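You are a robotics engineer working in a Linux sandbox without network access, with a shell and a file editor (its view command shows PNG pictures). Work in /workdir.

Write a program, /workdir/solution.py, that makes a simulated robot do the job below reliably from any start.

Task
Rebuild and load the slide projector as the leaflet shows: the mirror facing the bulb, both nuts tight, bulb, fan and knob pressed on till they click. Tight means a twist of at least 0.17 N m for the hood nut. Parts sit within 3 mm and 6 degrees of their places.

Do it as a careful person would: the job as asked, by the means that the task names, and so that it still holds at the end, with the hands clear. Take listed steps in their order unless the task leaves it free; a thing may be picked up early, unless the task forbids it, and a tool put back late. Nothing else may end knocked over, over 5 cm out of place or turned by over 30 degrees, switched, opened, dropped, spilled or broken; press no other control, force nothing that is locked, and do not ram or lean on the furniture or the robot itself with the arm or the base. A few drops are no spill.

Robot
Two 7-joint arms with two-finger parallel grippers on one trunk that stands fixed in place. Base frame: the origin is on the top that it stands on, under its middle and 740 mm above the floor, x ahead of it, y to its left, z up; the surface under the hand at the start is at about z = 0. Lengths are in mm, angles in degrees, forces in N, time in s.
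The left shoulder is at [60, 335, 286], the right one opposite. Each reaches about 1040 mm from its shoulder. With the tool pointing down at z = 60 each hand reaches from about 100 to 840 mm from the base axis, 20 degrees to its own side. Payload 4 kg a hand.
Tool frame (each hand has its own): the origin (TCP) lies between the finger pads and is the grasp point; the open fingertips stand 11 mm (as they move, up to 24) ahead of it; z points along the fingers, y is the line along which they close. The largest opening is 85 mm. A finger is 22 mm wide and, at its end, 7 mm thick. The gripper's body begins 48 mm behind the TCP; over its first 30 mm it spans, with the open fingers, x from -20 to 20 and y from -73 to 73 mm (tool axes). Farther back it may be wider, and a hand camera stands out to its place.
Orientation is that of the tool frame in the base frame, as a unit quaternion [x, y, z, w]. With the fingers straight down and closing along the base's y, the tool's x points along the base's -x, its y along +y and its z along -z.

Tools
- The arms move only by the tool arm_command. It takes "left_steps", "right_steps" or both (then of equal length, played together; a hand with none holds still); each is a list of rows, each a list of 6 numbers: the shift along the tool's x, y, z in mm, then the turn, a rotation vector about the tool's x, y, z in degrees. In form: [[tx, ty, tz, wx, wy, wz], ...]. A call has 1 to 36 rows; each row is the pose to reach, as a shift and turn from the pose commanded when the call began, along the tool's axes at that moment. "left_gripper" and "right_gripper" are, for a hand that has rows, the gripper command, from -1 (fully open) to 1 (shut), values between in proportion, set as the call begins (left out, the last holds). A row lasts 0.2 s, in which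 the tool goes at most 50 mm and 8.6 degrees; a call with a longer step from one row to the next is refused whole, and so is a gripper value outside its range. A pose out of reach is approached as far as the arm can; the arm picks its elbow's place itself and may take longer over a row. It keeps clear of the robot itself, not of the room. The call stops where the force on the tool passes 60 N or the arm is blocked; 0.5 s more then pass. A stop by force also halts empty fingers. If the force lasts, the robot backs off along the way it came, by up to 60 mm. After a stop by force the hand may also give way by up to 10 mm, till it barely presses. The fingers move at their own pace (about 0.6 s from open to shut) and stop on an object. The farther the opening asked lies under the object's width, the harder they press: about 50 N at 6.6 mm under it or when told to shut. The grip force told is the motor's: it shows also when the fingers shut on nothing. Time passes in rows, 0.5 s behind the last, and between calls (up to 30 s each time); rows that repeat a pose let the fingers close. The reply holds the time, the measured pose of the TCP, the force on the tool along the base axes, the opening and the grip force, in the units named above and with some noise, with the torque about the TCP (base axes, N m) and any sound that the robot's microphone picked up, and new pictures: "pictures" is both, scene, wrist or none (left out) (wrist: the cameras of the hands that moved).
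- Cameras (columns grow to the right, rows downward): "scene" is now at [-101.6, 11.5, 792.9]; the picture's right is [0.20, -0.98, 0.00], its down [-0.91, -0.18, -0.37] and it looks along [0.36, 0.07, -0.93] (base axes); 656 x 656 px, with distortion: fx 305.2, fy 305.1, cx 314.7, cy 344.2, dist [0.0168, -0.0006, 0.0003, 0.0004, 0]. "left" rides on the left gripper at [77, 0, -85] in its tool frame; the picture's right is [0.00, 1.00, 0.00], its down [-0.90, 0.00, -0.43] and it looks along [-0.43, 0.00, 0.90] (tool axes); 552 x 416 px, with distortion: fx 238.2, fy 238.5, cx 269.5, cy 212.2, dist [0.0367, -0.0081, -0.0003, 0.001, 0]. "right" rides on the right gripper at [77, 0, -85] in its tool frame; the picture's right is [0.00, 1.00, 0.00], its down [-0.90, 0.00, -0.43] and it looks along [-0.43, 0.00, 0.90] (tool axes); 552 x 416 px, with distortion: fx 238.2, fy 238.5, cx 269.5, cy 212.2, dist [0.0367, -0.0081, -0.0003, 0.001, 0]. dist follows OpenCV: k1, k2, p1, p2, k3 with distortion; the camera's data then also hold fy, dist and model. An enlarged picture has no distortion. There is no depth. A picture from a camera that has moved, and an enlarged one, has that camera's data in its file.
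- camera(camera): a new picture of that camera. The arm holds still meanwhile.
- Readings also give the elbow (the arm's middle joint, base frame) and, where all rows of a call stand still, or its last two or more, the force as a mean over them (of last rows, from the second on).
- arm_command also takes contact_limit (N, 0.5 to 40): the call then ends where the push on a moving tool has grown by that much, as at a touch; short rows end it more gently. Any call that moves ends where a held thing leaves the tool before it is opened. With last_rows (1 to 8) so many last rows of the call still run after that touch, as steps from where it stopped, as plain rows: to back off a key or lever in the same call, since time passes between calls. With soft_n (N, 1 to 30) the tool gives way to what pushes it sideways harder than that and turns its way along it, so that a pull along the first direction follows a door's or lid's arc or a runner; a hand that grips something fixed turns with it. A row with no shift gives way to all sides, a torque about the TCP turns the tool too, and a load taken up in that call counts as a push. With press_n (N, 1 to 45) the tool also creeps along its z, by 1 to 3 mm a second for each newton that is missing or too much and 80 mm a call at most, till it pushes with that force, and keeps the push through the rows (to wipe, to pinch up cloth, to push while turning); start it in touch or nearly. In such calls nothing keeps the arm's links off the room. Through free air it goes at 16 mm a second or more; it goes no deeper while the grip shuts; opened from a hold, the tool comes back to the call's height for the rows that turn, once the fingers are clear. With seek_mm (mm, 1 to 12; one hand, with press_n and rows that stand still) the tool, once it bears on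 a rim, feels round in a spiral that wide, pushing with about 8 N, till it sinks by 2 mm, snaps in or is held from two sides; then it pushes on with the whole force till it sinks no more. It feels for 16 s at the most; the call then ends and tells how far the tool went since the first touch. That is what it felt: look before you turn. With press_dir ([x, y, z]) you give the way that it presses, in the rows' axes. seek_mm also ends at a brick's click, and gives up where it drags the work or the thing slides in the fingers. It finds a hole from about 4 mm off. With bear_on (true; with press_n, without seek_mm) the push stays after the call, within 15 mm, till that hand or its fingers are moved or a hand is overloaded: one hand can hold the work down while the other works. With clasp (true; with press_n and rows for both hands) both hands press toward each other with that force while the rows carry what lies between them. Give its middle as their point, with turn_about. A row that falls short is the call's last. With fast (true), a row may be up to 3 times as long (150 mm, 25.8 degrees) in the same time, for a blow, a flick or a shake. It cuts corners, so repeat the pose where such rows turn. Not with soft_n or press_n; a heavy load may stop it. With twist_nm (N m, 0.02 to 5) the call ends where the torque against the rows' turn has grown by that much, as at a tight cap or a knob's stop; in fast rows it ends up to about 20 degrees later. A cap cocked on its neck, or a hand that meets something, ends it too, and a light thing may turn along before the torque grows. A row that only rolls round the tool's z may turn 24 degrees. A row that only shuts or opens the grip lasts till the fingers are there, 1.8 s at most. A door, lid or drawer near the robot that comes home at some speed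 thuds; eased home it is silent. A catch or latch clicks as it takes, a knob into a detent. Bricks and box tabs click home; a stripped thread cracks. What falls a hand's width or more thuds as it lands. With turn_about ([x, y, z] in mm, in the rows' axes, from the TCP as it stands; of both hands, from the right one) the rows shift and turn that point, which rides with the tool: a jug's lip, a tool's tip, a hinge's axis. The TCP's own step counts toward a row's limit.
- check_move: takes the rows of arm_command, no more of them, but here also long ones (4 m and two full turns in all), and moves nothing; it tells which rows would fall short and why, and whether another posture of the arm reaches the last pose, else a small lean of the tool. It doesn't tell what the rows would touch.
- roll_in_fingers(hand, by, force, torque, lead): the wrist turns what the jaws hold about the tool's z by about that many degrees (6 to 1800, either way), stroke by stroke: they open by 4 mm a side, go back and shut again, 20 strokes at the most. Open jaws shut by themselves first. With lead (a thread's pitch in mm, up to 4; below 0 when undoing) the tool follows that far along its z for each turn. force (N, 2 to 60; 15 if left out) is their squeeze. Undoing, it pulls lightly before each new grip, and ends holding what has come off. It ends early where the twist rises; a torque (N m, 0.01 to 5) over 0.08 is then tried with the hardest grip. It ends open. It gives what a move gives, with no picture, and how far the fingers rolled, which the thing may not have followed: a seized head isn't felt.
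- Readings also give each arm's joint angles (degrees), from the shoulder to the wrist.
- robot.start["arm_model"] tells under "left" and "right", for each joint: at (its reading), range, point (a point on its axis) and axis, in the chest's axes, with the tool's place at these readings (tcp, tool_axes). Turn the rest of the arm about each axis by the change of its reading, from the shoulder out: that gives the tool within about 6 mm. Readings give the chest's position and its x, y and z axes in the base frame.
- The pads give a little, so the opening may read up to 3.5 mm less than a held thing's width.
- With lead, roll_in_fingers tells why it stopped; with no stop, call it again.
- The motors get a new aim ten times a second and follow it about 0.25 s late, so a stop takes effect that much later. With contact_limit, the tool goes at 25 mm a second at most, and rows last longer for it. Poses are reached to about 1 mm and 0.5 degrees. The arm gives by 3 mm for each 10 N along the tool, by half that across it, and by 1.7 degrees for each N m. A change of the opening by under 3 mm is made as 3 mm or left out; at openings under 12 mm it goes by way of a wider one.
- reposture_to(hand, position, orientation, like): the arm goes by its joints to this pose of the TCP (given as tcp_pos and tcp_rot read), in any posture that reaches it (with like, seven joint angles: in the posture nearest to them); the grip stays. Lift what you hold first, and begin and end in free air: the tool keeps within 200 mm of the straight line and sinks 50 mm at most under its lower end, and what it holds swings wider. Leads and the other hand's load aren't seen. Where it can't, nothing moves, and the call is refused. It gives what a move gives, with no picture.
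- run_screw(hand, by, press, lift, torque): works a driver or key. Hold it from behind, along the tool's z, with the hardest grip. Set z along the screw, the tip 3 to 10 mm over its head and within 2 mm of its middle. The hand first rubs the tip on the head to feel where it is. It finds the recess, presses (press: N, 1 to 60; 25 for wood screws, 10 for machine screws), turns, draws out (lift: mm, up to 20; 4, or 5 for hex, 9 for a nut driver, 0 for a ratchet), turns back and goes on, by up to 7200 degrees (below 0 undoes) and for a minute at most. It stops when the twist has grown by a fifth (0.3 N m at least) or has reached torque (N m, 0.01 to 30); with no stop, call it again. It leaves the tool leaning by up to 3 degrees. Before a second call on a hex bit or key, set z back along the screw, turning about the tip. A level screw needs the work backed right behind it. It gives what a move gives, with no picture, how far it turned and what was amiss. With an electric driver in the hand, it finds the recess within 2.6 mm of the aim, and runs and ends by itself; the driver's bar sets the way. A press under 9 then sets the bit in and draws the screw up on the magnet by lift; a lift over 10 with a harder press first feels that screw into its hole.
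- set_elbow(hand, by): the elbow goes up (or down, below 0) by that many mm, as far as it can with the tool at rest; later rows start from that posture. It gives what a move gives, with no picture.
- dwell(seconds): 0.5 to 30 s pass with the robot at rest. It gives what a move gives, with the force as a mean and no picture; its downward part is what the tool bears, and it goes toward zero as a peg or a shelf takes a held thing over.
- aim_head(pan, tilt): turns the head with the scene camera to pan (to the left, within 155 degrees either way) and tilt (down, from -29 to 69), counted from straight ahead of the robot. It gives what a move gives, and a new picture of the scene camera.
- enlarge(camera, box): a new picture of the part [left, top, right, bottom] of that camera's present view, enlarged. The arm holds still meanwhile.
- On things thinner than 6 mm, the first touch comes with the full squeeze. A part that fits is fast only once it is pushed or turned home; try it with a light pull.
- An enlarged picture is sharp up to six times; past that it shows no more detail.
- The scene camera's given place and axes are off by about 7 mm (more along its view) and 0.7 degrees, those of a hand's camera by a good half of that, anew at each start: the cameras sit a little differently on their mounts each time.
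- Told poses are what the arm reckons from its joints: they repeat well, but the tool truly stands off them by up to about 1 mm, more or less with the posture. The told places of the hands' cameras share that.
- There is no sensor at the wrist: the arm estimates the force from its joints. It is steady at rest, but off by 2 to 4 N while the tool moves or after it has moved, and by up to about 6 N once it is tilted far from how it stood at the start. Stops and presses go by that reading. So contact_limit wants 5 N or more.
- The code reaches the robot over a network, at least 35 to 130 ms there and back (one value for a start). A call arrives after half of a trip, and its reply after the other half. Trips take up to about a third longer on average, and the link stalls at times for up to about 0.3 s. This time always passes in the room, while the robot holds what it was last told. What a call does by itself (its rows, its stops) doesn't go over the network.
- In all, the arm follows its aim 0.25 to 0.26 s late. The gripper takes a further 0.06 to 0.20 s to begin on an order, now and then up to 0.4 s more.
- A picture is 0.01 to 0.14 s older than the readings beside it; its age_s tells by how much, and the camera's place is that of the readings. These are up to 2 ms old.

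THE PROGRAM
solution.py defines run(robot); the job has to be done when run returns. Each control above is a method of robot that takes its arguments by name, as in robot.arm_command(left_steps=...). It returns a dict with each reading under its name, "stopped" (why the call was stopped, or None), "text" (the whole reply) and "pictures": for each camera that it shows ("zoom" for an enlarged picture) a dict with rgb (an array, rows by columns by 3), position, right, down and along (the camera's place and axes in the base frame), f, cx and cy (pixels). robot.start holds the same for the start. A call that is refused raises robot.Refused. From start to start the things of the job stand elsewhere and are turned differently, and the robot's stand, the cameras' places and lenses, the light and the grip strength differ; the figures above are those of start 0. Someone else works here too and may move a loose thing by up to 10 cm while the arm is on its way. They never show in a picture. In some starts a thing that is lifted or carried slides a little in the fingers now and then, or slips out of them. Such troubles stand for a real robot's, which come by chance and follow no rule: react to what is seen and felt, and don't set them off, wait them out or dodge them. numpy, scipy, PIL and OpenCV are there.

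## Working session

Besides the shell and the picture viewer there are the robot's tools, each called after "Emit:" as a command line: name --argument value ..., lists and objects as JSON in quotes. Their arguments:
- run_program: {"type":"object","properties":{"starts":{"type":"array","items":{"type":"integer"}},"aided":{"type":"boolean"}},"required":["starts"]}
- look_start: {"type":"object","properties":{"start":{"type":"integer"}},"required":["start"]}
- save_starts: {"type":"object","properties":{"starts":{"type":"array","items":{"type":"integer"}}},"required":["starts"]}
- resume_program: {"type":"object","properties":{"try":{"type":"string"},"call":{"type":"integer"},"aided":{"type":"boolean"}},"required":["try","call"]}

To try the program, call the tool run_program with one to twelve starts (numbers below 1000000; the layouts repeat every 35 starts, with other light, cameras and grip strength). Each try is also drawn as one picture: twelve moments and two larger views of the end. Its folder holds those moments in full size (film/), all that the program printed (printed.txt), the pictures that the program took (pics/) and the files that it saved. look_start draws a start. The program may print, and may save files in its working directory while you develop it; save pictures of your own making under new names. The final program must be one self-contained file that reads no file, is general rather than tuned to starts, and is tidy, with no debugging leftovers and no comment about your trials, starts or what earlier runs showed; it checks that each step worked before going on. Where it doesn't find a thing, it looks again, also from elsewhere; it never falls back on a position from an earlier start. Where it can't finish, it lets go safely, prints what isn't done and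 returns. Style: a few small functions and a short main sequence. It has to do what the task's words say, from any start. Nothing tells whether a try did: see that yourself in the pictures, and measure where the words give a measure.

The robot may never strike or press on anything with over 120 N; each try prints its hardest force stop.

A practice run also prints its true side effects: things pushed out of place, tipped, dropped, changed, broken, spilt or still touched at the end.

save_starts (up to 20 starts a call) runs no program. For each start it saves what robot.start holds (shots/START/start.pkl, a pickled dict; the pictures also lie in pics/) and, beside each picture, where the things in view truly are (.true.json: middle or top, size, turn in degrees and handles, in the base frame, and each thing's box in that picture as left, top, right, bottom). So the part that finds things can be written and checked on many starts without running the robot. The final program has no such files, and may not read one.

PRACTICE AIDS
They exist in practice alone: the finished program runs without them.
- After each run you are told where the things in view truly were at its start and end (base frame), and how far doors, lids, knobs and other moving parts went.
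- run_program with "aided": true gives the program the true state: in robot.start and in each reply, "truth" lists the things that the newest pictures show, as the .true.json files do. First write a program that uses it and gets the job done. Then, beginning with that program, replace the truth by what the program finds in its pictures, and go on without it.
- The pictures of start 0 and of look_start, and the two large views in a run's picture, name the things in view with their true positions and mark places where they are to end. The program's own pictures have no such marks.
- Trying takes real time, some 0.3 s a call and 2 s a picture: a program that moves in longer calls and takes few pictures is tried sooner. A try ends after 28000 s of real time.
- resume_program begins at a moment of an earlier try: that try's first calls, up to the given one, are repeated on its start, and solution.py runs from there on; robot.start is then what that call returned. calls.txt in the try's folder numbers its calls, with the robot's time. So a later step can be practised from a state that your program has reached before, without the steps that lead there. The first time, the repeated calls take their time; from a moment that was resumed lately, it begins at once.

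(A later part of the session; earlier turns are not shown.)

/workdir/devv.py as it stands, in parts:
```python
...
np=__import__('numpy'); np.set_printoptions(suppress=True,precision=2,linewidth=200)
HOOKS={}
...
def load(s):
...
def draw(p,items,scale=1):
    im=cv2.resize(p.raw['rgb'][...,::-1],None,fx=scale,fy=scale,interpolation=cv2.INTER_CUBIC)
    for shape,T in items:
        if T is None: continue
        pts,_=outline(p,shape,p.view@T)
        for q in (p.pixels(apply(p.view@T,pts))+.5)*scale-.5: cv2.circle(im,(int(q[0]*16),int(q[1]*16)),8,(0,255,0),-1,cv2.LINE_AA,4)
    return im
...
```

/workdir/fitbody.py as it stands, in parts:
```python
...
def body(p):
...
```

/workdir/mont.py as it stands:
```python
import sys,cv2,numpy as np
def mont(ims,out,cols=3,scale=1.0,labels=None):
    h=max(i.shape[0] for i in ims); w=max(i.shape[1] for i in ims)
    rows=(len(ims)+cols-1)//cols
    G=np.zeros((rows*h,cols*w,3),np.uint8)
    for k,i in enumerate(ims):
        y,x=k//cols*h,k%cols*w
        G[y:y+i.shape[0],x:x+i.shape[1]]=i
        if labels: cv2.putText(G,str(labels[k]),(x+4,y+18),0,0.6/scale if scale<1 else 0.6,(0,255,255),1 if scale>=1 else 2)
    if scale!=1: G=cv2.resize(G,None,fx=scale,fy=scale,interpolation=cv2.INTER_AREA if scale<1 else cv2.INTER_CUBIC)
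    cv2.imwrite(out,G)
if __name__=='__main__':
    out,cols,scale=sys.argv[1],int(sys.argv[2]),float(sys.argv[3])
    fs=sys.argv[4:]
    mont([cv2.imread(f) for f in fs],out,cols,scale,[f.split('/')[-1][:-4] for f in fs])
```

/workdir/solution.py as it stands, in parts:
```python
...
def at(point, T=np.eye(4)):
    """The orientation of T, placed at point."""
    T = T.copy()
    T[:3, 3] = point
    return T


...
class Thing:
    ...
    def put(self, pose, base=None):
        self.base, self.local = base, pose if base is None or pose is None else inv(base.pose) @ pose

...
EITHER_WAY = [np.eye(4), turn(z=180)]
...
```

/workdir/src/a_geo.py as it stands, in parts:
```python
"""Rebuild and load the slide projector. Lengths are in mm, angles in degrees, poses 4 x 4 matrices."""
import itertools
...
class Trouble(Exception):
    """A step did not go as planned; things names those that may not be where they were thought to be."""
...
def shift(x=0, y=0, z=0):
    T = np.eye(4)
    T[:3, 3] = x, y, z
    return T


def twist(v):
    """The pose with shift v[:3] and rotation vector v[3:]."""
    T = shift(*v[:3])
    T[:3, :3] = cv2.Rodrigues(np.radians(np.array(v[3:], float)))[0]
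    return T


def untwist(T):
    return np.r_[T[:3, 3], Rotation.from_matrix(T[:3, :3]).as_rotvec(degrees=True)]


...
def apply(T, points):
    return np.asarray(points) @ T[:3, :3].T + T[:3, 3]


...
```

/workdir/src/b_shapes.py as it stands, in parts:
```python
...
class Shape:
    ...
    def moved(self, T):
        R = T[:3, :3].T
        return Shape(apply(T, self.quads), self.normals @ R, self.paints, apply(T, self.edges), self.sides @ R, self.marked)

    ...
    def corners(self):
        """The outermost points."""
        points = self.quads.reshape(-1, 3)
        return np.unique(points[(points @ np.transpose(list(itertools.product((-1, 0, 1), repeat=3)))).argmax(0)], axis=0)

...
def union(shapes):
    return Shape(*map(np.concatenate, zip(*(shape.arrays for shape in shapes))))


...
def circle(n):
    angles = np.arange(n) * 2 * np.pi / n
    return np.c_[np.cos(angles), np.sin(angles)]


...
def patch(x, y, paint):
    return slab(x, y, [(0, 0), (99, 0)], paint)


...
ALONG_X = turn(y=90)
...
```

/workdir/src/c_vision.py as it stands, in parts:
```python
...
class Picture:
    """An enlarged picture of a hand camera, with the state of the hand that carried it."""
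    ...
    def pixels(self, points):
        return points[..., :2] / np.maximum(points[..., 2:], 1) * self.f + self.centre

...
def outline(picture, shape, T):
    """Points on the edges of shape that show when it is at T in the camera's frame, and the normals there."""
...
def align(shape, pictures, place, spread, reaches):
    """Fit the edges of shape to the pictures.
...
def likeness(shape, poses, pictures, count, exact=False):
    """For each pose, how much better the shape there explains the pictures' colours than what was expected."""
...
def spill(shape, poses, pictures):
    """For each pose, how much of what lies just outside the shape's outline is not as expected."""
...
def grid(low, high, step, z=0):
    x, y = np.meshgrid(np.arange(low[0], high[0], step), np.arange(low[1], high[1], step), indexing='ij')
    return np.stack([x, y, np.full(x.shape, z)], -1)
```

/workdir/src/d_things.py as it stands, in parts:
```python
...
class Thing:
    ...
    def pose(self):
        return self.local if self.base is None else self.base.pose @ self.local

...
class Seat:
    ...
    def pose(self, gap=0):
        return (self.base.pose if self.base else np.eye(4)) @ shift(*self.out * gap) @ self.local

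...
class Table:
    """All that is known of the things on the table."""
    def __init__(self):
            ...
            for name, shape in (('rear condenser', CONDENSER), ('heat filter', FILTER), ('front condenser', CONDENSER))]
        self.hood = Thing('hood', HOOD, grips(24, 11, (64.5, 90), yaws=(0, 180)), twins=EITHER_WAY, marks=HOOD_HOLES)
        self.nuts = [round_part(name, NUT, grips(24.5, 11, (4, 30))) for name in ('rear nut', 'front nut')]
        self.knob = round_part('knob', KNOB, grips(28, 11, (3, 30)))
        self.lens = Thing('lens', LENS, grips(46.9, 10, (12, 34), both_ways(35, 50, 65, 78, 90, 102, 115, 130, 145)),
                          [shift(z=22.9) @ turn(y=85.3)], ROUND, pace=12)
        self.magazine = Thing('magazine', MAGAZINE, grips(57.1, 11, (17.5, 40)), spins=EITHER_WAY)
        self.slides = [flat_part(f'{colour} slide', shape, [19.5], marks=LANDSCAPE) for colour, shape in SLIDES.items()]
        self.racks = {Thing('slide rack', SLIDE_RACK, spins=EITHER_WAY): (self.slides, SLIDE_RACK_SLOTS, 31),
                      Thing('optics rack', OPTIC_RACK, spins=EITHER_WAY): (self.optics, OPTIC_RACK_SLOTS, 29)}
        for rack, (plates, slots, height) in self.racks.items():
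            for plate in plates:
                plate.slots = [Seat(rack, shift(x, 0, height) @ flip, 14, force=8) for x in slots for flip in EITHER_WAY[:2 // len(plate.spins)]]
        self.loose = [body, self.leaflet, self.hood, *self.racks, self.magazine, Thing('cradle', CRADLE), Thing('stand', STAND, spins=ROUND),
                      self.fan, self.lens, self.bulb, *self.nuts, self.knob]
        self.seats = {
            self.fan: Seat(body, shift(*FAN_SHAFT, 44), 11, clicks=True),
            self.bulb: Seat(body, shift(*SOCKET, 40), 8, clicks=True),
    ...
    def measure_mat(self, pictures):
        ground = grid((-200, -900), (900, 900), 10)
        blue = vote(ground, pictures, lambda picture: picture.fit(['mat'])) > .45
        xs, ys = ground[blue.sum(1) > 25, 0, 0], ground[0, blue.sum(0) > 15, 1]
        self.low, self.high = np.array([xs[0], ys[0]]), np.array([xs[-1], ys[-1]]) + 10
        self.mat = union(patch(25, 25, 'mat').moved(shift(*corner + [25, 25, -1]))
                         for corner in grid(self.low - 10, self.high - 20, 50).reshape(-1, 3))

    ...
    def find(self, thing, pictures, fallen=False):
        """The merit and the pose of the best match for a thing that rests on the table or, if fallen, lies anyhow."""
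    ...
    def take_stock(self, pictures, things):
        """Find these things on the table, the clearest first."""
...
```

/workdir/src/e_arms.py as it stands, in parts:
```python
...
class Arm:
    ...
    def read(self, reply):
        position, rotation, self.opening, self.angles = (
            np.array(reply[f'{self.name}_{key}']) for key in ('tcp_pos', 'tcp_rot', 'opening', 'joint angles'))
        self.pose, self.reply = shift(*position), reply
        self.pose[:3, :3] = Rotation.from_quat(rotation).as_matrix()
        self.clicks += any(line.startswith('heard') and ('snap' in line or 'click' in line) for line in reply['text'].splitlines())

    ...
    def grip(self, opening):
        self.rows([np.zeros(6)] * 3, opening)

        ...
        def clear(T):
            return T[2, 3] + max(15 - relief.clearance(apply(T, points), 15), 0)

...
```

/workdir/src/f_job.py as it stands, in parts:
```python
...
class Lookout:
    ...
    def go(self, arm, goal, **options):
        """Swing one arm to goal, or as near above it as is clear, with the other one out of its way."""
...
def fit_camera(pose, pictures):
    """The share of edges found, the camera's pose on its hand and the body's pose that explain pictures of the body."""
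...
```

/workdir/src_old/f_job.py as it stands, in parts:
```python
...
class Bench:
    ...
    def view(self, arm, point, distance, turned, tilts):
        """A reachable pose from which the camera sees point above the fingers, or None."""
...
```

```bash
cd /workdir; cat src/z_dev.py; echo ------; cat x1.py; echo ------; cat build.py; echo -----; cat devv.py; echo ------; cat t12.py; echo -----; cat sm; echo -----; cat lg; echo ----; cat dm; echo ----; cat t19.py; echo; echo ----; cat ed.py
```

```text
# ---------------------------------------------------------------- dev harness
import pickle, time, traceback, os, re
np.set_printoptions(suppress=True, precision=2, linewidth=200)
_LOG = open('log.txt', 'w')
_N = {'calls': 0, 'pics': 0}


def _fmt(a):
    if isinstance(a, np.ndarray) and a.shape == (4, 4): return str(untwist(a).round(1))
    if isinstance(a, (float, np.floating)): return f'{a:.2f}'
    return str(a)


def log(*a, picture=None, shape=None, pose=None):
    tag = ''
    if picture is not None:
        _N['pics'] += 1
        os.makedirs('dbg', exist_ok=True)
        name = f"dbg/{_N['pics']:03d}_{a[0]}_{str(a[1]).replace(' ', '_')}.jpg"
        im = cv2.resize(picture.raw[..., ::-1], None, fx=1.5, fy=1.5, interpolation=cv2.INTER_CUBIC)
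        if shape is not None:
            pts, _ = outline(picture, shape, picture.view @ pose)
            for q in (picture.pixels(apply(picture.view @ pose, pts)) + .5) * 1.5 - .5:
                cv2.circle(im, (int(q[0] * 16), int(q[1] * 16)), 12, (255, 0, 255), -1, cv2.LINE_AA, 4)
            pickle.dump(dict(data=picture.data, tool=picture.tool, eye=picture.arm.eye, mat=picture.arm.mat, opening=picture.opening, pose=pose, state=_state(_N['bench'])), open(name[:-4] + '.pkl', 'wb'))
        cv2.imwrite(name, im)
        tag = f"[{_N['pics']}]"
    print(*map(_fmt, a), tag, file=_LOG, flush=True)


_init = Picture.__init__
def _init2(self, data, arm):
    _init(self, data, arm); self.raw = data['rgb']; self.data = data; self.opening = arm.opening
Picture.__init__ = _init2


class Spy:
    def __init__(self, robot, calls=0):
        self.robot, self.start, self.Refused = robot, robot.start, robot.Refused
        _N['calls'] = calls

    def __getattr__(self, name):
        def call(**k):
            _N['calls'] += 1
            r = getattr(self.robot, name)(**k)
            if r.get('truth'): _N['truth'] = r['truth']
            if name != 'enlarge':
                h = k.get('hand') or ('left' if 'left_steps' in k else 'right')
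                opts = {a: b for a, b in k.items() if not a.endswith('steps') and a not in ('hand', 'position', 'orientation', 'like')}
                rows = k.get(h + '_steps')
                extra = [l for l in r['text'].split('\n') if not re.match(r'(t|left_[\w ]+|right_[\w ]+|chest \w+|head pan, tilt):', l) and 'joints allow' not in l]
                print(f"   #{_N['calls']} t={r.get('t')} {name} {h} {len(rows) if rows else ''} {np.round(rows[-1], 1) if rows else ''} {opts or ''} -> {r.get(h + '_tcp_pos')} F{r.get(h + '_force')} o{r.get(h + '_opening')} q{np.round(r.get(h + '_joint angles', [])).astype(int)} {extra or ''}", file=_LOG, flush=True)
            return r
        return call


_NAMES = {'rear condenser': 'condenser', 'front condenser': 'condenser', 'rear nut': 'nut', 'front nut': 'nut', 'heat filter': 'filter', 'lens': 'projection', 'hood': 'lamp hood', 'bulb': 'projector bulb', 'magazine': 'slide magazine'}
def truth(part, arm):
    key = _NAMES.get(part.name, part.name.replace(' slide', ' photo'))
    mid = apply(part.pose, (part.shape.corners.min(0) + part.shape.corners.max(0)) / 2)
    c = [t for t in _N.get('truth') or [] if key in t['name']]
    if c:
        t = min(c, key=lambda t: norm(mid - t['centre']))
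        log('truth', 'err(tool)', (t['centre'] - mid) @ arm.pose[:3, :3], 'tilt', t.get('tilt'), 'mine', np.degrees(np.arccos(np.clip(part.pose[2, 2], -1, 1))))


def _things(table):
    return [*table.loose, *table.optics, *table.slides]


def _state(bench):
    t = bench.table
    return dict(things={x.name: (getattr(x.base, 'name', None), x.local) for x in _things(t)}, low=getattr(t, 'low', None), high=getattr(t, 'high', None),
                arms={a.name: (a.eye, a.mat, a.pose) for a in bench.arms}, calls=_N['calls'])


def checkpoint(bench, label):
    pickle.dump(_state(bench), open(f'state_{label}.pkl', 'wb'))
    log('==== checkpoint', label, 'call', _N['calls'], 'cpu', time.process_time())


def restore(bench, state):
    t = bench.table
    by = {x.name: x for x in (*_things(t), *bench.arms)}
    for name, (base, local) in state['things'].items():
        by[name].base, by[name].local = by.get(base), local
    for a in bench.arms:
        a.eye, a.mat = state['arms'][a.name][:2]
    t.low, t.high = state['low'], state['high']
    t.mat = union(patch(25, 25, 'mat').moved(shift(*corner + [25, 25, -1])) for corner in grid(t.low - 10, t.high - 20, 50).reshape(-1, 3))
    _N['calls'] = state['calls']
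------
RESUME = None
def run(robot):
    bench = _N['bench'] = Bench(Spy(robot)); t = bench.table
    try:
        if RESUME:
            restore(bench, pickle.load(open(RESUME, 'rb')))
        else:
            bench.get_ready()
            checkpoint(bench, 'ready')
    except Exception:
        log(traceback.format_exc()); return
    for part in t.seats:
        if part.rides(t.body): continue
        try:
            bench.install(part)
        except Exception:
            log(traceback.format_exc())
            checkpoint(bench, 'fail_' + part.name.replace(' ', '_'))
            for arm in bench.arms:
                if arm.off(arm.rest) > 20:
                    if part.base is arm and arm.opening > 1: return
                    part.put(None)
                    arm.move(shift(z=80) @ arm.pose, opening=85)
                    log('after', part.name, picture=arm.enlarge([0, 0, 552, 416]))
                    log('alltruth', [(x['name'], x['centre'], x.get('tilt')) for x in _N.get('truth') or []])
            if part in (t.magazine, t.hood): return
        checkpoint(bench, part.name.replace(' ', '_'))
------
import sys,glob,re
# build.py final | build.py dev [extra.py]
src=''.join(open(f).read() for f in sorted(glob.glob('/workdir/src/[a-y]_*.py')))
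if sys.argv[1]=='final':
    src=''.join(l for l in src.splitlines(True) if not l.rstrip().endswith('#dev'))
else:
    src+=open('/workdir/src/z_dev.py').read()
    for f in sys.argv[2:]: src+='\n\n'+open(f).read()
open('/workdir/solution.py','w').write(src)
compile(src,'solution.py','exec'); print(len(src.splitlines()),'lines')
-----
import pickle,sys,time,glob
sys.path.insert(0,'/workdir')
np=__import__('numpy'); np.set_printoptions(suppress=True,precision=2,linewidth=200)
HOOKS={}
def log(*a,**k):
    if a[0] in HOOKS: HOOKS[a[0]](*a[1:],**k)
def truth(*a): pass
for f in sorted(glob.glob('/workdir/src/[a-f]_*.py')): exec(compile(open(f).read(),f,'exec'))
from mont import mont
CAMERA = shift(77, 0, -85) @ turn(y=-25.55) @ turn(z=90)
class FakeArm:
    def __init__(s,h): s.hand=h; s.eye=CAMERA.copy(); s.opening=85
def load(s):
    V,tr=pickle.load(open(f'/workdir/runs/01{0 if s<2 else 1}_start{s}/views.pkl','rb'))
    arms={h:FakeArm(h) for h in ('left','right')}; P=[]; truth={}
    for v in V:
        for t in v[5] or []: truth[(t['name'],tuple(t['centre']))]=t
        if v[1]=='scene': continue
        A=arms[v[1]]; A.pose=v[2]; p=Picture(v[4],A); p.name=v[0]; p.raw=v[4]; P.append(p)
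    for A in arms.values(): A.mat=mat_tone([p for p in P if p.arm is A and p.name=='survey'])
    for t in tr['start']: truth[(t['name'],tuple(t['centre']))]=t
    return arms,P,list(truth.values())
def draw(p,items,scale=1):
    im=cv2.resize(p.raw['rgb'][...,::-1],None,fx=scale,fy=scale,interpolation=cv2.INTER_CUBIC)
    for shape,T in items:
        if T is None: continue
        pts,_=outline(p,shape,p.view@T)
        for q in (p.pixels(apply(p.view@T,pts))+.5)*scale-.5: cv2.circle(im,(int(q[0]*16),int(q[1]*16)),8,(0,255,0),-1,cv2.LINE_AA,4)
    return im
def dbg(f):
    d=pickle.load(open(f,'rb')); A=FakeArm('x'); A.eye,A.mat,A.opening,A.pose=d['eye'],d['mat'],d['opening'],d['tool']
    p=Picture(d['data'],A); p.raw=d['data']; W=Table(); st=d['state']
    by={x.name:x for x in (*W.loose,*W.optics,*W.slides)}
    for h,v in st['arms'].items(): by[h]=FakeArm(h); by[h].pose=v[2]
    for n,(b,l) in st['things'].items(): by[n].base,by[n].local=by.get(b),l
    W.low,W.high=st['low'],st['high']; W.mat=union(patch(25, 25, 'mat').moved(shift(*corner + [25, 25, -1])) for corner in grid(W.low - 10, W.high - 20, 50).reshape(-1, 3))
    return p,W,d['pose'],by
def world(st):
    W=Table(); by={x.name:x for x in (*W.loose,*W.optics,*W.slides)}
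    for h,v in st['arms'].items(): by[h]=FakeArm(h); by[h].eye,by[h].mat,by[h].pose=v
    for n,(b,l) in st['things'].items(): by[n].base,by[n].local=by.get(b),(l@ALONG_X if n=='lens' and l is not None and 'v2' not in st else l)
    W.low,W.high=st['low'],st['high']; W.mat=union(patch(25, 25, 'mat').moved(shift(*corner + [25, 25, -1])) for corner in grid(W.low - 10, W.high - 20, 50).reshape(-1, 3))
    return W,by
def drop(f):
    d=pickle.load(open(f,'rb')); W,by=world(d['state']); P=[]
    for data,tool,h,op in d['pics']:
        A=by[h]; A.pose,A.opening=tool,op; p=Picture(data,A); p.raw=data; P.append(p)
    return P,W,by,d
------
from devv import *
exec(open('src/f_job.py').read())
def log(*a,**k):
    if a[0]=='plan': R.append(f'{a[1][:6]}:{a[2]:.1f}{a[3][0]}{a[4]}'+'*'*a[5])
class Rob: start={f'{h}_{k}':v for h in('left','right') for k,v in dict(tcp_pos=[0,0,0],tcp_rot=[0,0,0,1],force=[0,0,0],opening=85).items()}|{'text':'','left_joint angles':[0]*7,'right_joint angles':[0]*7}
def layout(s):
    b=Bench(Rob); t=b.table; by={x.name:x for x in (*t.loose,*t.optics,*t.slides)}
    for n,(ba,l) in pickle.load(open(f'tmp/layout{s}.pkl','rb')).items(): by[n].base,by[n].local=by.get(ba),l
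    t.low,t.high=np.array([-50,-620]),np.array([640,640])
    if s==3: t.nuts[0].put(shift(591.6,-157.7))
    return b,t
def steps(t):
    body=t.body
    return [(p,s.base,s.local) for p,s in t.seats.items()]
if __name__=='__main__':
  for s in map(int,sys.argv[1:]):
    b,t=layout(s); R=[]
    for part,base,seat in steps(t):
        try:
            for _ in range(3):
                *_,end,done=b.plan(part,base.pose@seat)
                if done: break
                part.put(end)
        except Trouble: pass
        part.put(base.pose@seat,base)
    print(s,*R,round(time.process_time()))
-----
#!/usr/bin/env python3
# sm RUN_startK.. : one line per part
import sys,re,glob
for pat in sys.argv[1:]:
  for d in sorted(glob.glob(f'/workdir/runs/{pat}*'),key=lambda s:int(s.split('start')[1])):
    out=[];cur=''
    for l in open(d+'/log.txt'):
        w=l.split()
        if not w: continue
        if w[0]=='plan': cur+=' '+w[1][:4]+':'+w[-3][0]+w[-2]+('*' if w[-1]=='True' else '')
        elif w[0]=='gap' and w[1][0]=='(': cur+=' g'+re.search(r'\) (\S+)',l)[1][:-1]
        elif w[0]=='press': cur+=f' p{w[1]}:{w[2][:-1]}'+'!'*int(w[3])
        elif w[0]=='inspect': m=re.search(r'(-?\d+\.\d\d) (-?\d+\.\d)',l); cur+=f' i{m[1]}/{m[2]}'
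        elif 'roll_in_fingers' in l and l.startswith('   #'): cur+=' R'+re.search(r'rolled: (\S+?)\.',l)[1]
        elif 'Trouble:' in l or 'Error' in l or 'Refused' in l or w[0]=='trouble': cur+=' <<'+l.split('Trouble:')[-1].strip()[:70]+'>>'
        elif w[0]=='====': cur+=f' #{w[4]}|'
    print(d.split('/')[-1],cur)
-----
#!/bin/bash
# lg RUN_startK [from-regex] [v]   (v: with calls)
f=/workdir/runs/$1/log.txt
if [ -n "$3" ]; then sed -n "/${2:-.}/,\$p" $f | sed -e 's/arm_command //; s/the force on the tool changed by as much as was asked; the commanded pose now lies on the row.s line, as far along as the tool got/TOUCH/; s/\([0-9]\.[0-9][0-9]\)[0-9]*/\1/g; s/  */ /g' | cut -c1-${W:-330}
else sed -n "/${2:-.}/,\$p" $f | grep -v '^   #' | grep -v '^    \|^  File\|^Traceback\|^ $' | sed 's/  */ /g' | cut -c1-200; fi
----
#!/bin/bash
# dm RUN_startK cols scale n1 n2 ... : montage of debug overlays into tmp/m.jpg
D=/workdir/runs/$1/dbg; c=$2; s=$3; shift 3
python3 /workdir/mont.py /workdir/tmp/m.jpg $c $s $(for n in "$@"; do ls $D/$(printf %03d $n)_*.jpg; done)
----
# offline: general find on drop pictures
from devv import *
import re,os
HOOKS['marks']=lambda n,r: r.any() and print('    marks',r.round(2))
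NAMES={'rear condenser':'condenser','front condenser':'condenser','rear nut':'nut','heat filter':'filter','lens':'projection','hood':'lamp hood','bulb':'projector bulb','magazine':'slide magazine'}
ORDER='mirror rear_condenser heat_filter front_condenser fan bulb rear_nut knob lens white_slide blue_slide yellow_slide green_slide magazine hood'.split()
for s in sys.argv[1].split(','):
    found={}; ims=[]
    for n in ORDER:
        f=f'runs/021_start{s}/drop_{n}.pkl'
        if not os.path.exists(f): continue
        P,W,by,d=drop(f); part=by[n.replace('_',' ')]
        for k,v in found.items(): by[k].put(v)
        t0=time.process_time(); m,pose=W.find(part,P,True); dt=time.process_time()-t0
        part.put(d['before']@(ALONG_X if n=='lens' else np.eye(4)))
        part.put(shift(z=-W.relief([part]).clearance(apply(part.pose,part.shape.corners),0))@part.pose)
        if m>.5: W.settle(part,pose,P,True); found[part.name]=pose=part.pose
        key=NAMES.get(part.name,part.name.replace(' slide',' photo')); mid=apply(pose,(part.shape.corners.min(0)+part.shape.corners.max(0))/2)
        tr=min([x for x in d['truth'] if key in x['name']] or [dict(centre=[0,0,0])],key=lambda x:norm(mid-x['centre']))
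        print(s,n,f'{m:.2f} {dt:.1f}s',mid.round(),(mid-tr['centre']).round(1),'tilt',round(np.degrees(np.arccos(pose[2,2]))),tr.get('tilt'),getattr(part.base,'name',''),flush=True)
        p=max(P,key=lambda p:-abs(p.pixels(apply(p.view,mid))-[276,208]).max()); im=draw(p,[(part.shape,pose)],2); c=(p.pixels(apply(p.view,mid))*2).astype(int).clip(150,[950,680])
        ims.append(im[c[1]-150:c[1]+150,c[0]-150:c[0]+150])
    mont(ims,f'tmp/m{s}.jpg',5)

----
def sub(f,*pairs):
    f='/workdir/src/'+f if not f.startswith(('/','x','t')) else f
    s=open(f).read()
    for a,b in zip(pairs[::2],pairs[1::2]):
        assert a in s,(f,a)
        s=s.replace(a,b)
    open(f,'w').write(s)
```

```bash
cd /workdir; cat > src/z_dev.py <<'EOF'


# ---------------------------------------------------------------- dev harness
import pickle, time, traceback, os, re
np.set_printoptions(suppress=True, precision=2, linewidth=200)
_LOG = open('log.txt', 'w')
_N = {'calls': 0, 'pics': 0}


def _fmt(a):
    if isinstance(a, np.ndarray) and a.shape == (4, 4): return str(untwist(a).round(1))
    if isinstance(a, (float, np.floating)): return f'{a:.2f}'
    return str(a)


def log(*a, picture=None, pictures=(), shape=None, pose=None):
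    tag = ''
    pictures = [picture] if picture is not None else pictures
    if len(pictures):
        _N['pics'] += 1
        os.makedirs('dbg', exist_ok=True)
        name = f"dbg/{_N['pics']:03d}_{a[0]}_{str(a[1]).replace(' ', '_')[:20] if isinstance(a[1], str) else ''}"
        ims = []
        for p in pictures:
            k = 1.5 if len(pictures) == 1 else 1
            im = cv2.resize(p.raw[..., ::-1], None, fx=k, fy=k, interpolation=cv2.INTER_CUBIC)
            if shape is not None:
                pts, _ = outline(p, shape, p.view @ pose)
                for q in (p.pixels(apply(p.view @ pose, pts)) + .5) * k - .5:
                    cv2.circle(im, (int(q[0] * 16), int(q[1] * 16)), int(8 * k), (255, 0, 255), -1, cv2.LINE_AA, 4)
            ims.append(cv2.resize(im, (int(552 * k), int(416 * k))))
        ims += [0 * ims[0]] * (-len(ims) % 3 if len(ims) > 1 else 0)
        cv2.imwrite(name + '.jpg', np.vstack([np.hstack(ims[i:i + 3]) for i in range(0, len(ims), 3)]))
        pickle.dump(dict(pics=[(p.data, p.tool, p.arm.name, p.opening) for p in pictures], pose=pose, state=_state(_N['bench']), truth=_N.get('truth')), open(name + '.pkl', 'wb'))
        tag = f"[{_N['pics']}]"
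    print(*map(_fmt, a), tag, file=_LOG, flush=True)


_init = Picture.__init__
def _init2(self, data, arm):
    _init(self, data, arm); self.raw = data['rgb']; self.data = data; self.opening = arm.opening
Picture.__init__ = _init2


class Spy:
    def __init__(self, robot, calls=0):
        self.robot, self.start, self.Refused = robot, robot.start, robot.Refused
        _N['calls'] = calls

    def __getattr__(self, name):
        def call(**k):
            _N['calls'] += 1
            r = getattr(self.robot, name)(**k)
            if r.get('truth'): _N['truth'] = r['truth']
            if name != 'enlarge':
                h = k.get('hand') or ('left' if 'left_steps' in k else 'right')
                opts = {a: b for a, b in k.items() if not a.endswith('steps') and a not in ('hand', 'position', 'orientation', 'like')}
                rows = k.get(h + '_steps')
                extra = [l for l in r['text'].split('\n') if not re.match(r'(t|left_[\w ]+|right_[\w ]+|chest \w+|head pan, tilt):', l) and 'joints allow' not in l]
                print(f"   #{_N['calls']} t={r.get('t')} {name} {h} {len(rows) if rows else ''} {np.round(rows[-1], 1) if rows else ''} {opts or ''} -> {r.get(h + '_tcp_pos')} F{r.get(h + '_force')} o{r.get(h + '_opening')} q{np.round(r.get(h + '_joint angles', [])).astype(int)} {extra or ''}", file=_LOG, flush=True)
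            return r
        return call


_NAMES = {'rear condenser': 'condenser', 'front condenser': 'condenser', 'rear nut': 'nut', 'front nut': 'nut', 'heat filter': 'filter', 'lens': 'projection', 'hood': 'lamp hood', 'bulb': 'projector bulb', 'magazine': 'slide magazine'}
def truth(part, arm):
    key = _NAMES.get(part.name, part.name.replace(' slide', ' photo'))
    mid = apply(part.pose, (part.shape.corners.min(0) + part.shape.corners.max(0)) / 2)
    c = [t for t in _N.get('truth') or [] if key in t['name']]
    if c:
        t = min(c, key=lambda t: norm(mid - t['centre']))
        log('truth', 'err(tool)', (t['centre'] - mid) @ arm.pose[:3, :3], 'tilt', t.get('tilt'), 'mine', np.degrees(np.arccos(np.clip(part.pose[2, 2], -1, 1))))


def _things(table):
    return [*table.loose, *table.optics, *table.slides]


def _state(bench):
    t = bench.table
    return dict(things={x.name: (getattr(x.base, 'name', None), x.local) for x in _things(t)}, low=getattr(t, 'low', None), high=getattr(t, 'high', None),
                arms={a.name: (a.eye, a.mat, a.pose) for a in bench.arms}, calls=_N['calls'], v2=True, fast=[x.name for x in _things(t) if x.fast])


def checkpoint(bench, label):
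    pickle.dump(_state(bench), open(f'state_{label}.pkl', 'wb'))
    log('==== checkpoint', label, 'call', _N['calls'], 'cpu', time.process_time())


def restore(bench, state):
    t = bench.table
    by = {x.name: x for x in (*_things(t), *bench.arms)}
    for name, (base, local) in state['things'].items():
        by[name].base, by[name].local, by[name].fast = by.get(base), local, name in state['fast']
    for a in bench.arms:
        a.eye, a.mat = state['arms'][a.name][:2]
    t.low, t.high = state['low'], state['high']
    t.mat = union(patch(25, 25, 'mat').moved(shift(*corner + [25, 25, -1])) for corner in grid(t.low - 10, t.high - 20, 50).reshape(-1, 3))
    _N['calls'] = state['calls']
EOF
cat > x1.py <<'EOF'
RESUME = None
DROPS = 0
_Fitter = Fitter
class Fitter(_Fitter):
    def __init__(self, robot):
        super().__init__(Spy(robot)); _N['bench'] = self
        self.dice = np.random.default_rng(int(abs(robot.start['left_tcp_pos'][0]) * 10 + abs(robot.start['right_tcp_pos'][1]) * 1000)); self.dropped = set()

    def get_ready(self):
        if RESUME: return restore(self, pickle.load(open(RESUME, 'rb')))
        super().get_ready(); checkpoint(self, 'ready')

    def install(self, part, doubtful=()):
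        n = _N['calls']
        super().install(part, doubtful)
        if _N['calls'] > n: checkpoint(self, part.name.replace(' ', '_'))

    def insert(self, arm, grip, part, seat, spin):
        if self.dice.random() < DROPS and part not in self.dropped:
            self.dropped.add(part)
            a, b = arm.pose, seat.pose(seat.depth + 39) @ spin @ inv(part.local); u = self.dice.uniform(.05, 1)
            self.go(arm, at(a[:3, 3] * (1 - u) + b[:3, 3] * u, a if u < .5 else b))
            arm.grip(min(grip.width + 20, 85)); arm.grip(0); log('DROP', part.name, u, part.pose)
            raise Trouble('it slipped out of the fingers (practice)')
        return super().insert(arm, grip, part, seat, spin)

_run = run
def run(robot):
    try: _run(robot)
    except Exception:
        log(traceback.format_exc()); checkpoint(_N['bench'], 'crash'); raise
    log('==== end', 'call', _N['calls'], 'cpu', time.process_time())
EOF
cat > t20.py <<'EOF'
# offline stock taking with the new code
from devv import *
exec(open('src/f_job.py').read())
R=[]
HOOKS['match']=lambda n,m,p: R.append((n,m,p))
KEY={'body':'slide projector','hood':'lamp hood','slide rack':'rack','optics rack':'rack','magazine':'slide magazine','fan':'fan','lens':'projection','bulb':'projector bulb','rear nut':'nut','front nut':'nut','knob':'knob','cradle':'cradle','stand':'stand','leaflet':'leaflet'}
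for s in map(int,sys.argv[1:]):
    arms,P,tr=load(s); W=Table(); R.clear(); t0=time.process_time()
    S=[p for p in P if p.name=='survey']; W.measure_mat(S); m,pose=W.find(W.body,S); W.body.put(pose)
    for h,A in arms.items():
        B=[p for p in P if p.name=='body' and p.arm is A]
        sh,A.eye,pose=max((fit_camera(W.body.pose@f,B) for f in EITHER_WAY),key=lambda f:f[0]); W.body.put(pose)
    W.take_stock(S,W.loose[1:])
    out=[]
    for n,mm,p in R:
        th=[x for x in W.loose if x.name==n][0]; mid=apply(p,(th.shape.corners.min(0)+th.shape.corners.max(0))/2)
        c=[norm(mid[:2]-t['centre'][:2]) for t in tr if KEY[n] in t['name'] and 'centre' in t]
        out.append(f'{n[:7]}:{mm:.2f}/{min(c) if c else -1:.0f}')
    print(s,len(S),W.low,W.high,f'body {m:.2f} {sh:.2f}',*out,f'{time.process_time()-t0:.0f}s',flush=True)
    pickle.dump({x.name:(getattr(x.base,'name',None),x.local) for x in (*W.loose,*W.optics,*W.slides)},open(f'tmp/lay{s}.pkl','wb'))
EOF
export OMP_NUM_THREADS=1; (timeout 560 python3 t20.py 0 1 2 3 4 5 > tmp/o1.txt 2>&1 &) ; timeout 560 python3 t20.py 6 7 8 9 10 11 > tmp/o2.txt 2>&1; sleep 15; cat tmp/o1.txt tmp/o2.txt
```

```text
0 16 [ -60 -550] [740 690] body 1.24 0.74 leaflet:1.20/-1 hood:1.28/1 slide r:1.12/-1 optics :1.22/-1 magazin:1.17/1 stand:1.40/-1 front n:1.34/-1 fan:1.21/3 cradle:1.18/-1 rear nu:1.11/-1 knob:0.94/1 lens:0.66/7 bulb:0.64/523 49s
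1 16 [ -60 -550] [730 700] body 1.02 0.77 leaflet:1.20/-1 hood:1.19/1 slide r:1.26/-1 optics :1.14/-1 magazin:1.20/1 rear nu:1.52/-1 stand:1.43/-1 front n:1.34/-1 cradle:1.17/-1 knob:1.04/-1 fan:0.82/1 bulb:0.73/706 lens:0.54/5 47s
2 12 [ -60 -640] [730 590] body 1.15 0.70 leaflet:1.05/-1 hood:1.26/1 slide r:1.17/-1 optics :1.30/-1 magazin:1.21/2 stand:1.46/-1 rear nu:1.35/-1 front n:1.22/-1 cradle:1.20/-1 fan:1.15/2 knob:1.01/-1 lens:0.66/8 bulb:0.59/210 40s
3 12 [ -60 -500] [740 740] body 1.12 0.72 leaflet:1.18/-1 hood:1.24/2 slide r:1.27/-1 optics :1.04/-1 magazin:1.36/2 stand:1.37/-1 cradle:1.29/-1 front n:1.24/-1 rear nu:1.06/-1 fan:1.05/2 knob:0.94/-1 bulb:0.84/6 lens:0.75/5 38s
4 12 [ -70 -550] [740 700] body 1.01 0.72 leaflet:1.03/-1 hood:1.34/1 slide r:1.19/-1 optics :1.25/-1 magazin:1.36/1 stand:1.44/-1 cradle:1.24/-1 rear nu:1.23/-1 front n:1.12/-1 fan:1.09/0 knob:1.07/-1 bulb:0.88/4 lens:0.60/9 38s
6 12 [ -60 -640] [740 590] body 0.98 0.73 leaflet:1.10/-1 hood:0.95/3 slide r:1.20/-1 optics :1.00/-1 magazin:1.34/1 stand:1.28/-1 cradle:1.23/-1 rear nu:1.22/-1 front n:1.05/-1 knob:1.04/-1 fan:1.03/2 bulb:0.96/2 lens:0.55/13 40s
7 12 [ -70 -440] [730 750] body 1.11 0.71 leaflet:1.10/-1 hood:1.13/1 slide r:1.27/-1 optics :1.21/-1 magazin:1.36/1 stand:1.49/-1 cradle:1.21/-1 front n:1.20/-1 fan:1.13/1 rear nu:1.07/-1 knob:1.04/1 bulb:0.96/5 lens:0.55/1 37s
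8 12 [ -50 -450] [730 750] body 1.12 0.69 leaflet:1.17/-1 hood:1.03/3 slide r:1.25/-1 optics :1.14/-1 magazin:1.33/1 stand:1.34/-1 cradle:1.26/-1 rear nu:1.26/178 front n:1.16/0 fan:1.11/0 knob:1.04/3 bulb:0.83/7 lens:0.49/7 39s
9 12 [ -50 -550] [730 680] body 1.11 0.69 leaflet:1.14/-1 hood:1.19/1 slide r:1.19/-1 optics :1.21/-1 magazin:1.22/2 stand:1.41/-1 cradle:1.27/-1 rear nu:1.18/-1 front n:1.18/-1 knob:1.10/-1 bulb:1.07/3 fan:0.88/0 lens:0.62/3 40s
10 12 [ -60 -540] [740 690] body 1.30 0.71 leaflet:1.10/-1 hood:1.17/3 slide r:1.06/-1 optics :1.12/-1 magazin:1.14/0 stand:1.34/-1 bulb:1.16/5 fan:1.13/0 knob:1.13/-1 cradle:1.12/-1 rear nu:1.12/-1 front n:1.05/-1 lens:0.53/332 39s
11 12 [ -70 -540] [730 690] body 1.02 0.65 leaflet:1.04/-1 hood:1.28/1 slide r:1.18/-1 optics :1.20/-1 magazin:1.11/4 stand:1.38/-1 fan:1.28/0 rear nu:1.13/-1 bulb:1.09/0 cradle:1.07/-1 knob:1.00/-1 front n:0.83/-1 lens:0.71/5 37s
```

```bash
cd /workdir; cat tmp/o1.txt | tail -1; cat > t21.py <<'EOF'
from devv import *
exec(open('src/f_job.py').read())
ims=[]
for s in map(int,sys.argv[2:]):
    arms,P,tr=load(s); W=Table(); by={x.name:x for x in (*W.loose,*W.optics,*W.slides)}
    S=[p for p in P if p.name=='survey']; W.measure_mat(S)
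    for n,(b,l) in pickle.load(open(f'tmp/lay{s}.pkl','rb')).items(): by[n].base,by[n].local=by.get(b),l
    for h,A in arms.items():
        B=[p for p in P if p.name=='body' and p.arm is A]
        sh,A.eye,pose=fit_camera(W.body.pose,B)
    part=by[sys.argv[1]]
    old=pickle.load(open(f'tmp/layout{s}.pkl','rb'))[part.name][1]@(ALONG_X if part.name=='lens' else np.eye(4))
    m,pose=W.find(part,S)
    for T in (old,pose):
        x,_,share=align(part.shape,S,lambda x,p:p.view@T@twist(x),[.01]*6,[1.5])
        print(s,untwist(T).round(1),'share',round(share,2),'like',likeness(part.shape,T[None],S,600,True),'spill',spill(part.shape,T[None],S))
    t=[t for t in tr if {'lens':'projection','bulb':'projector bulb'}[part.name] in t['name']]; print(t[0]['centre'],t[0].get('tilt'),apply(pose,(part.shape.corners.min(0)+part.shape.corners.max(0))/2))
    mid=apply(old,part.shape.corners.mean(0))
    for p in sorted(S,key=lambda p:abs(p.pixels(apply(p.view,mid))-[276,208]).max())[:3]:
        im=draw(p,[(part.shape,pose)],3); c=(p.pixels(apply(p.view,mid))*3).astype(int).clip(150,[1500,1090])
        ims.append(im[c[1]-150:c[1]+150,c[0]-150:c[0]+150])
mont(ims,f'tmp/m.jpg',6)
EOF
export OMP_NUM_THREADS=1; python3 t21.py lens 0 7 8 10; cp tmp/m.jpg tmp/m1.jpg;  python3 t21.py bulb 0 1 2 8
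```

```text
5 12 [ -60 -540] [730 700] body 1.19 0.74 leaflet:1.09/-1 hood:1.18/2 slide r:1.12/-1 optics :1.20/-1 magazin:1.35/1 stand:1.26/-1 cradle:1.21/-1 front n:1.19/-1 rear nu:1.07/-1 fan:0.92/2 knob:0.86/-1 lens:0.71/2 bulb:0.69/555 40s
0 [ 424.3 -305.9   22.9   -1.6   85.3    1.7] share 0.6 like [0.58] spill [0.13]
0 [ 420.7 -313.1   45.8   -4.2   85.2    4.5] share 0.32 like [0.42] spill [0.13]
[423.0, -306.0, 23.0] 5 [ 420.73 -313.15   45.8 ]
7 [ 425.7 -194.2   22.9   57.8   70.5  -62.7] share 0.61 like [0.5] spill [0.08]
7 [ 426.  -193.3   45.8   59.9   69.3  -65.1] share 0.2 like [0.44] spill [0.16]
[427.0, -194.0, 23.0] 5 [ 426.02 -193.31   45.8 ]
8 [ 473.9 -239.5   22.8  -96.8   39.   105.1] share 0.68 like [0.5] spill [0.17]
8 [ 467.6 -236.5   45.8  -96.6   39.2  104.9] share 0.27 like [0.38] spill [0.32]
[474.0, -240.0, 23.0] 5 [ 467.58 -236.5    45.8 ]
10 [ 354.2 -263.2   22.9   95.1   41.  -103.2] share 0.49 like [0.48] spill [0.22]
10 [ 682.9 -208.6   45.8    9.2   84.9   -9.9] share 0.26 like [0.54] spill [0.54]
[355.0, -261.0, 24.0] 11 [ 682.88 -208.61   45.8 ]
0 [543.2 323.5   9.  -75.3  65.2  75.3] share 0.55 like [0.6] spill [0.14]
0 [ 680.7 -125.4   18.    54.2   77.7  -54.2] share 0.36 like [0.58] spill [0.45]
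[537.0, 347.0, 9.0] 90 [ 688.66 -147.01   18.  ]
1 [149.1 287.9   9.  -18.   88.7  18. ] share 0.75 like [0.74] spill [0.1]
1 [ 645.4 -214.1   18.     3.7   89.9   -3.7] share 0.27 like [0.6] spill [0.39]
[171.0, 298.0, 9.0] 90 [ 668.36 -215.99   18.01]
2 [458.7 196.6   9.   66.3  71.2 -66.3] share 0.72 like [0.72] spill [0.1]
2 [680.  160.1  18.  -84.8  57.8  84.8] share 0.11 like [0.66] spill [0.36]
[460.0, 172.0, 9.0] 90 [671.57 181.47  18.  ]
8 [233.  571.6   9.  -81.   60.9  81. ] share 0.45 like [0.59] spill [0.13]
8 [231.7 568.4  18.  -75.4  65.1  75.4] share 0.38 like [0.5] spill [0.1]
[228.0, 598.0, 9.0] 90 [228.39 591.11  18.  ]
```

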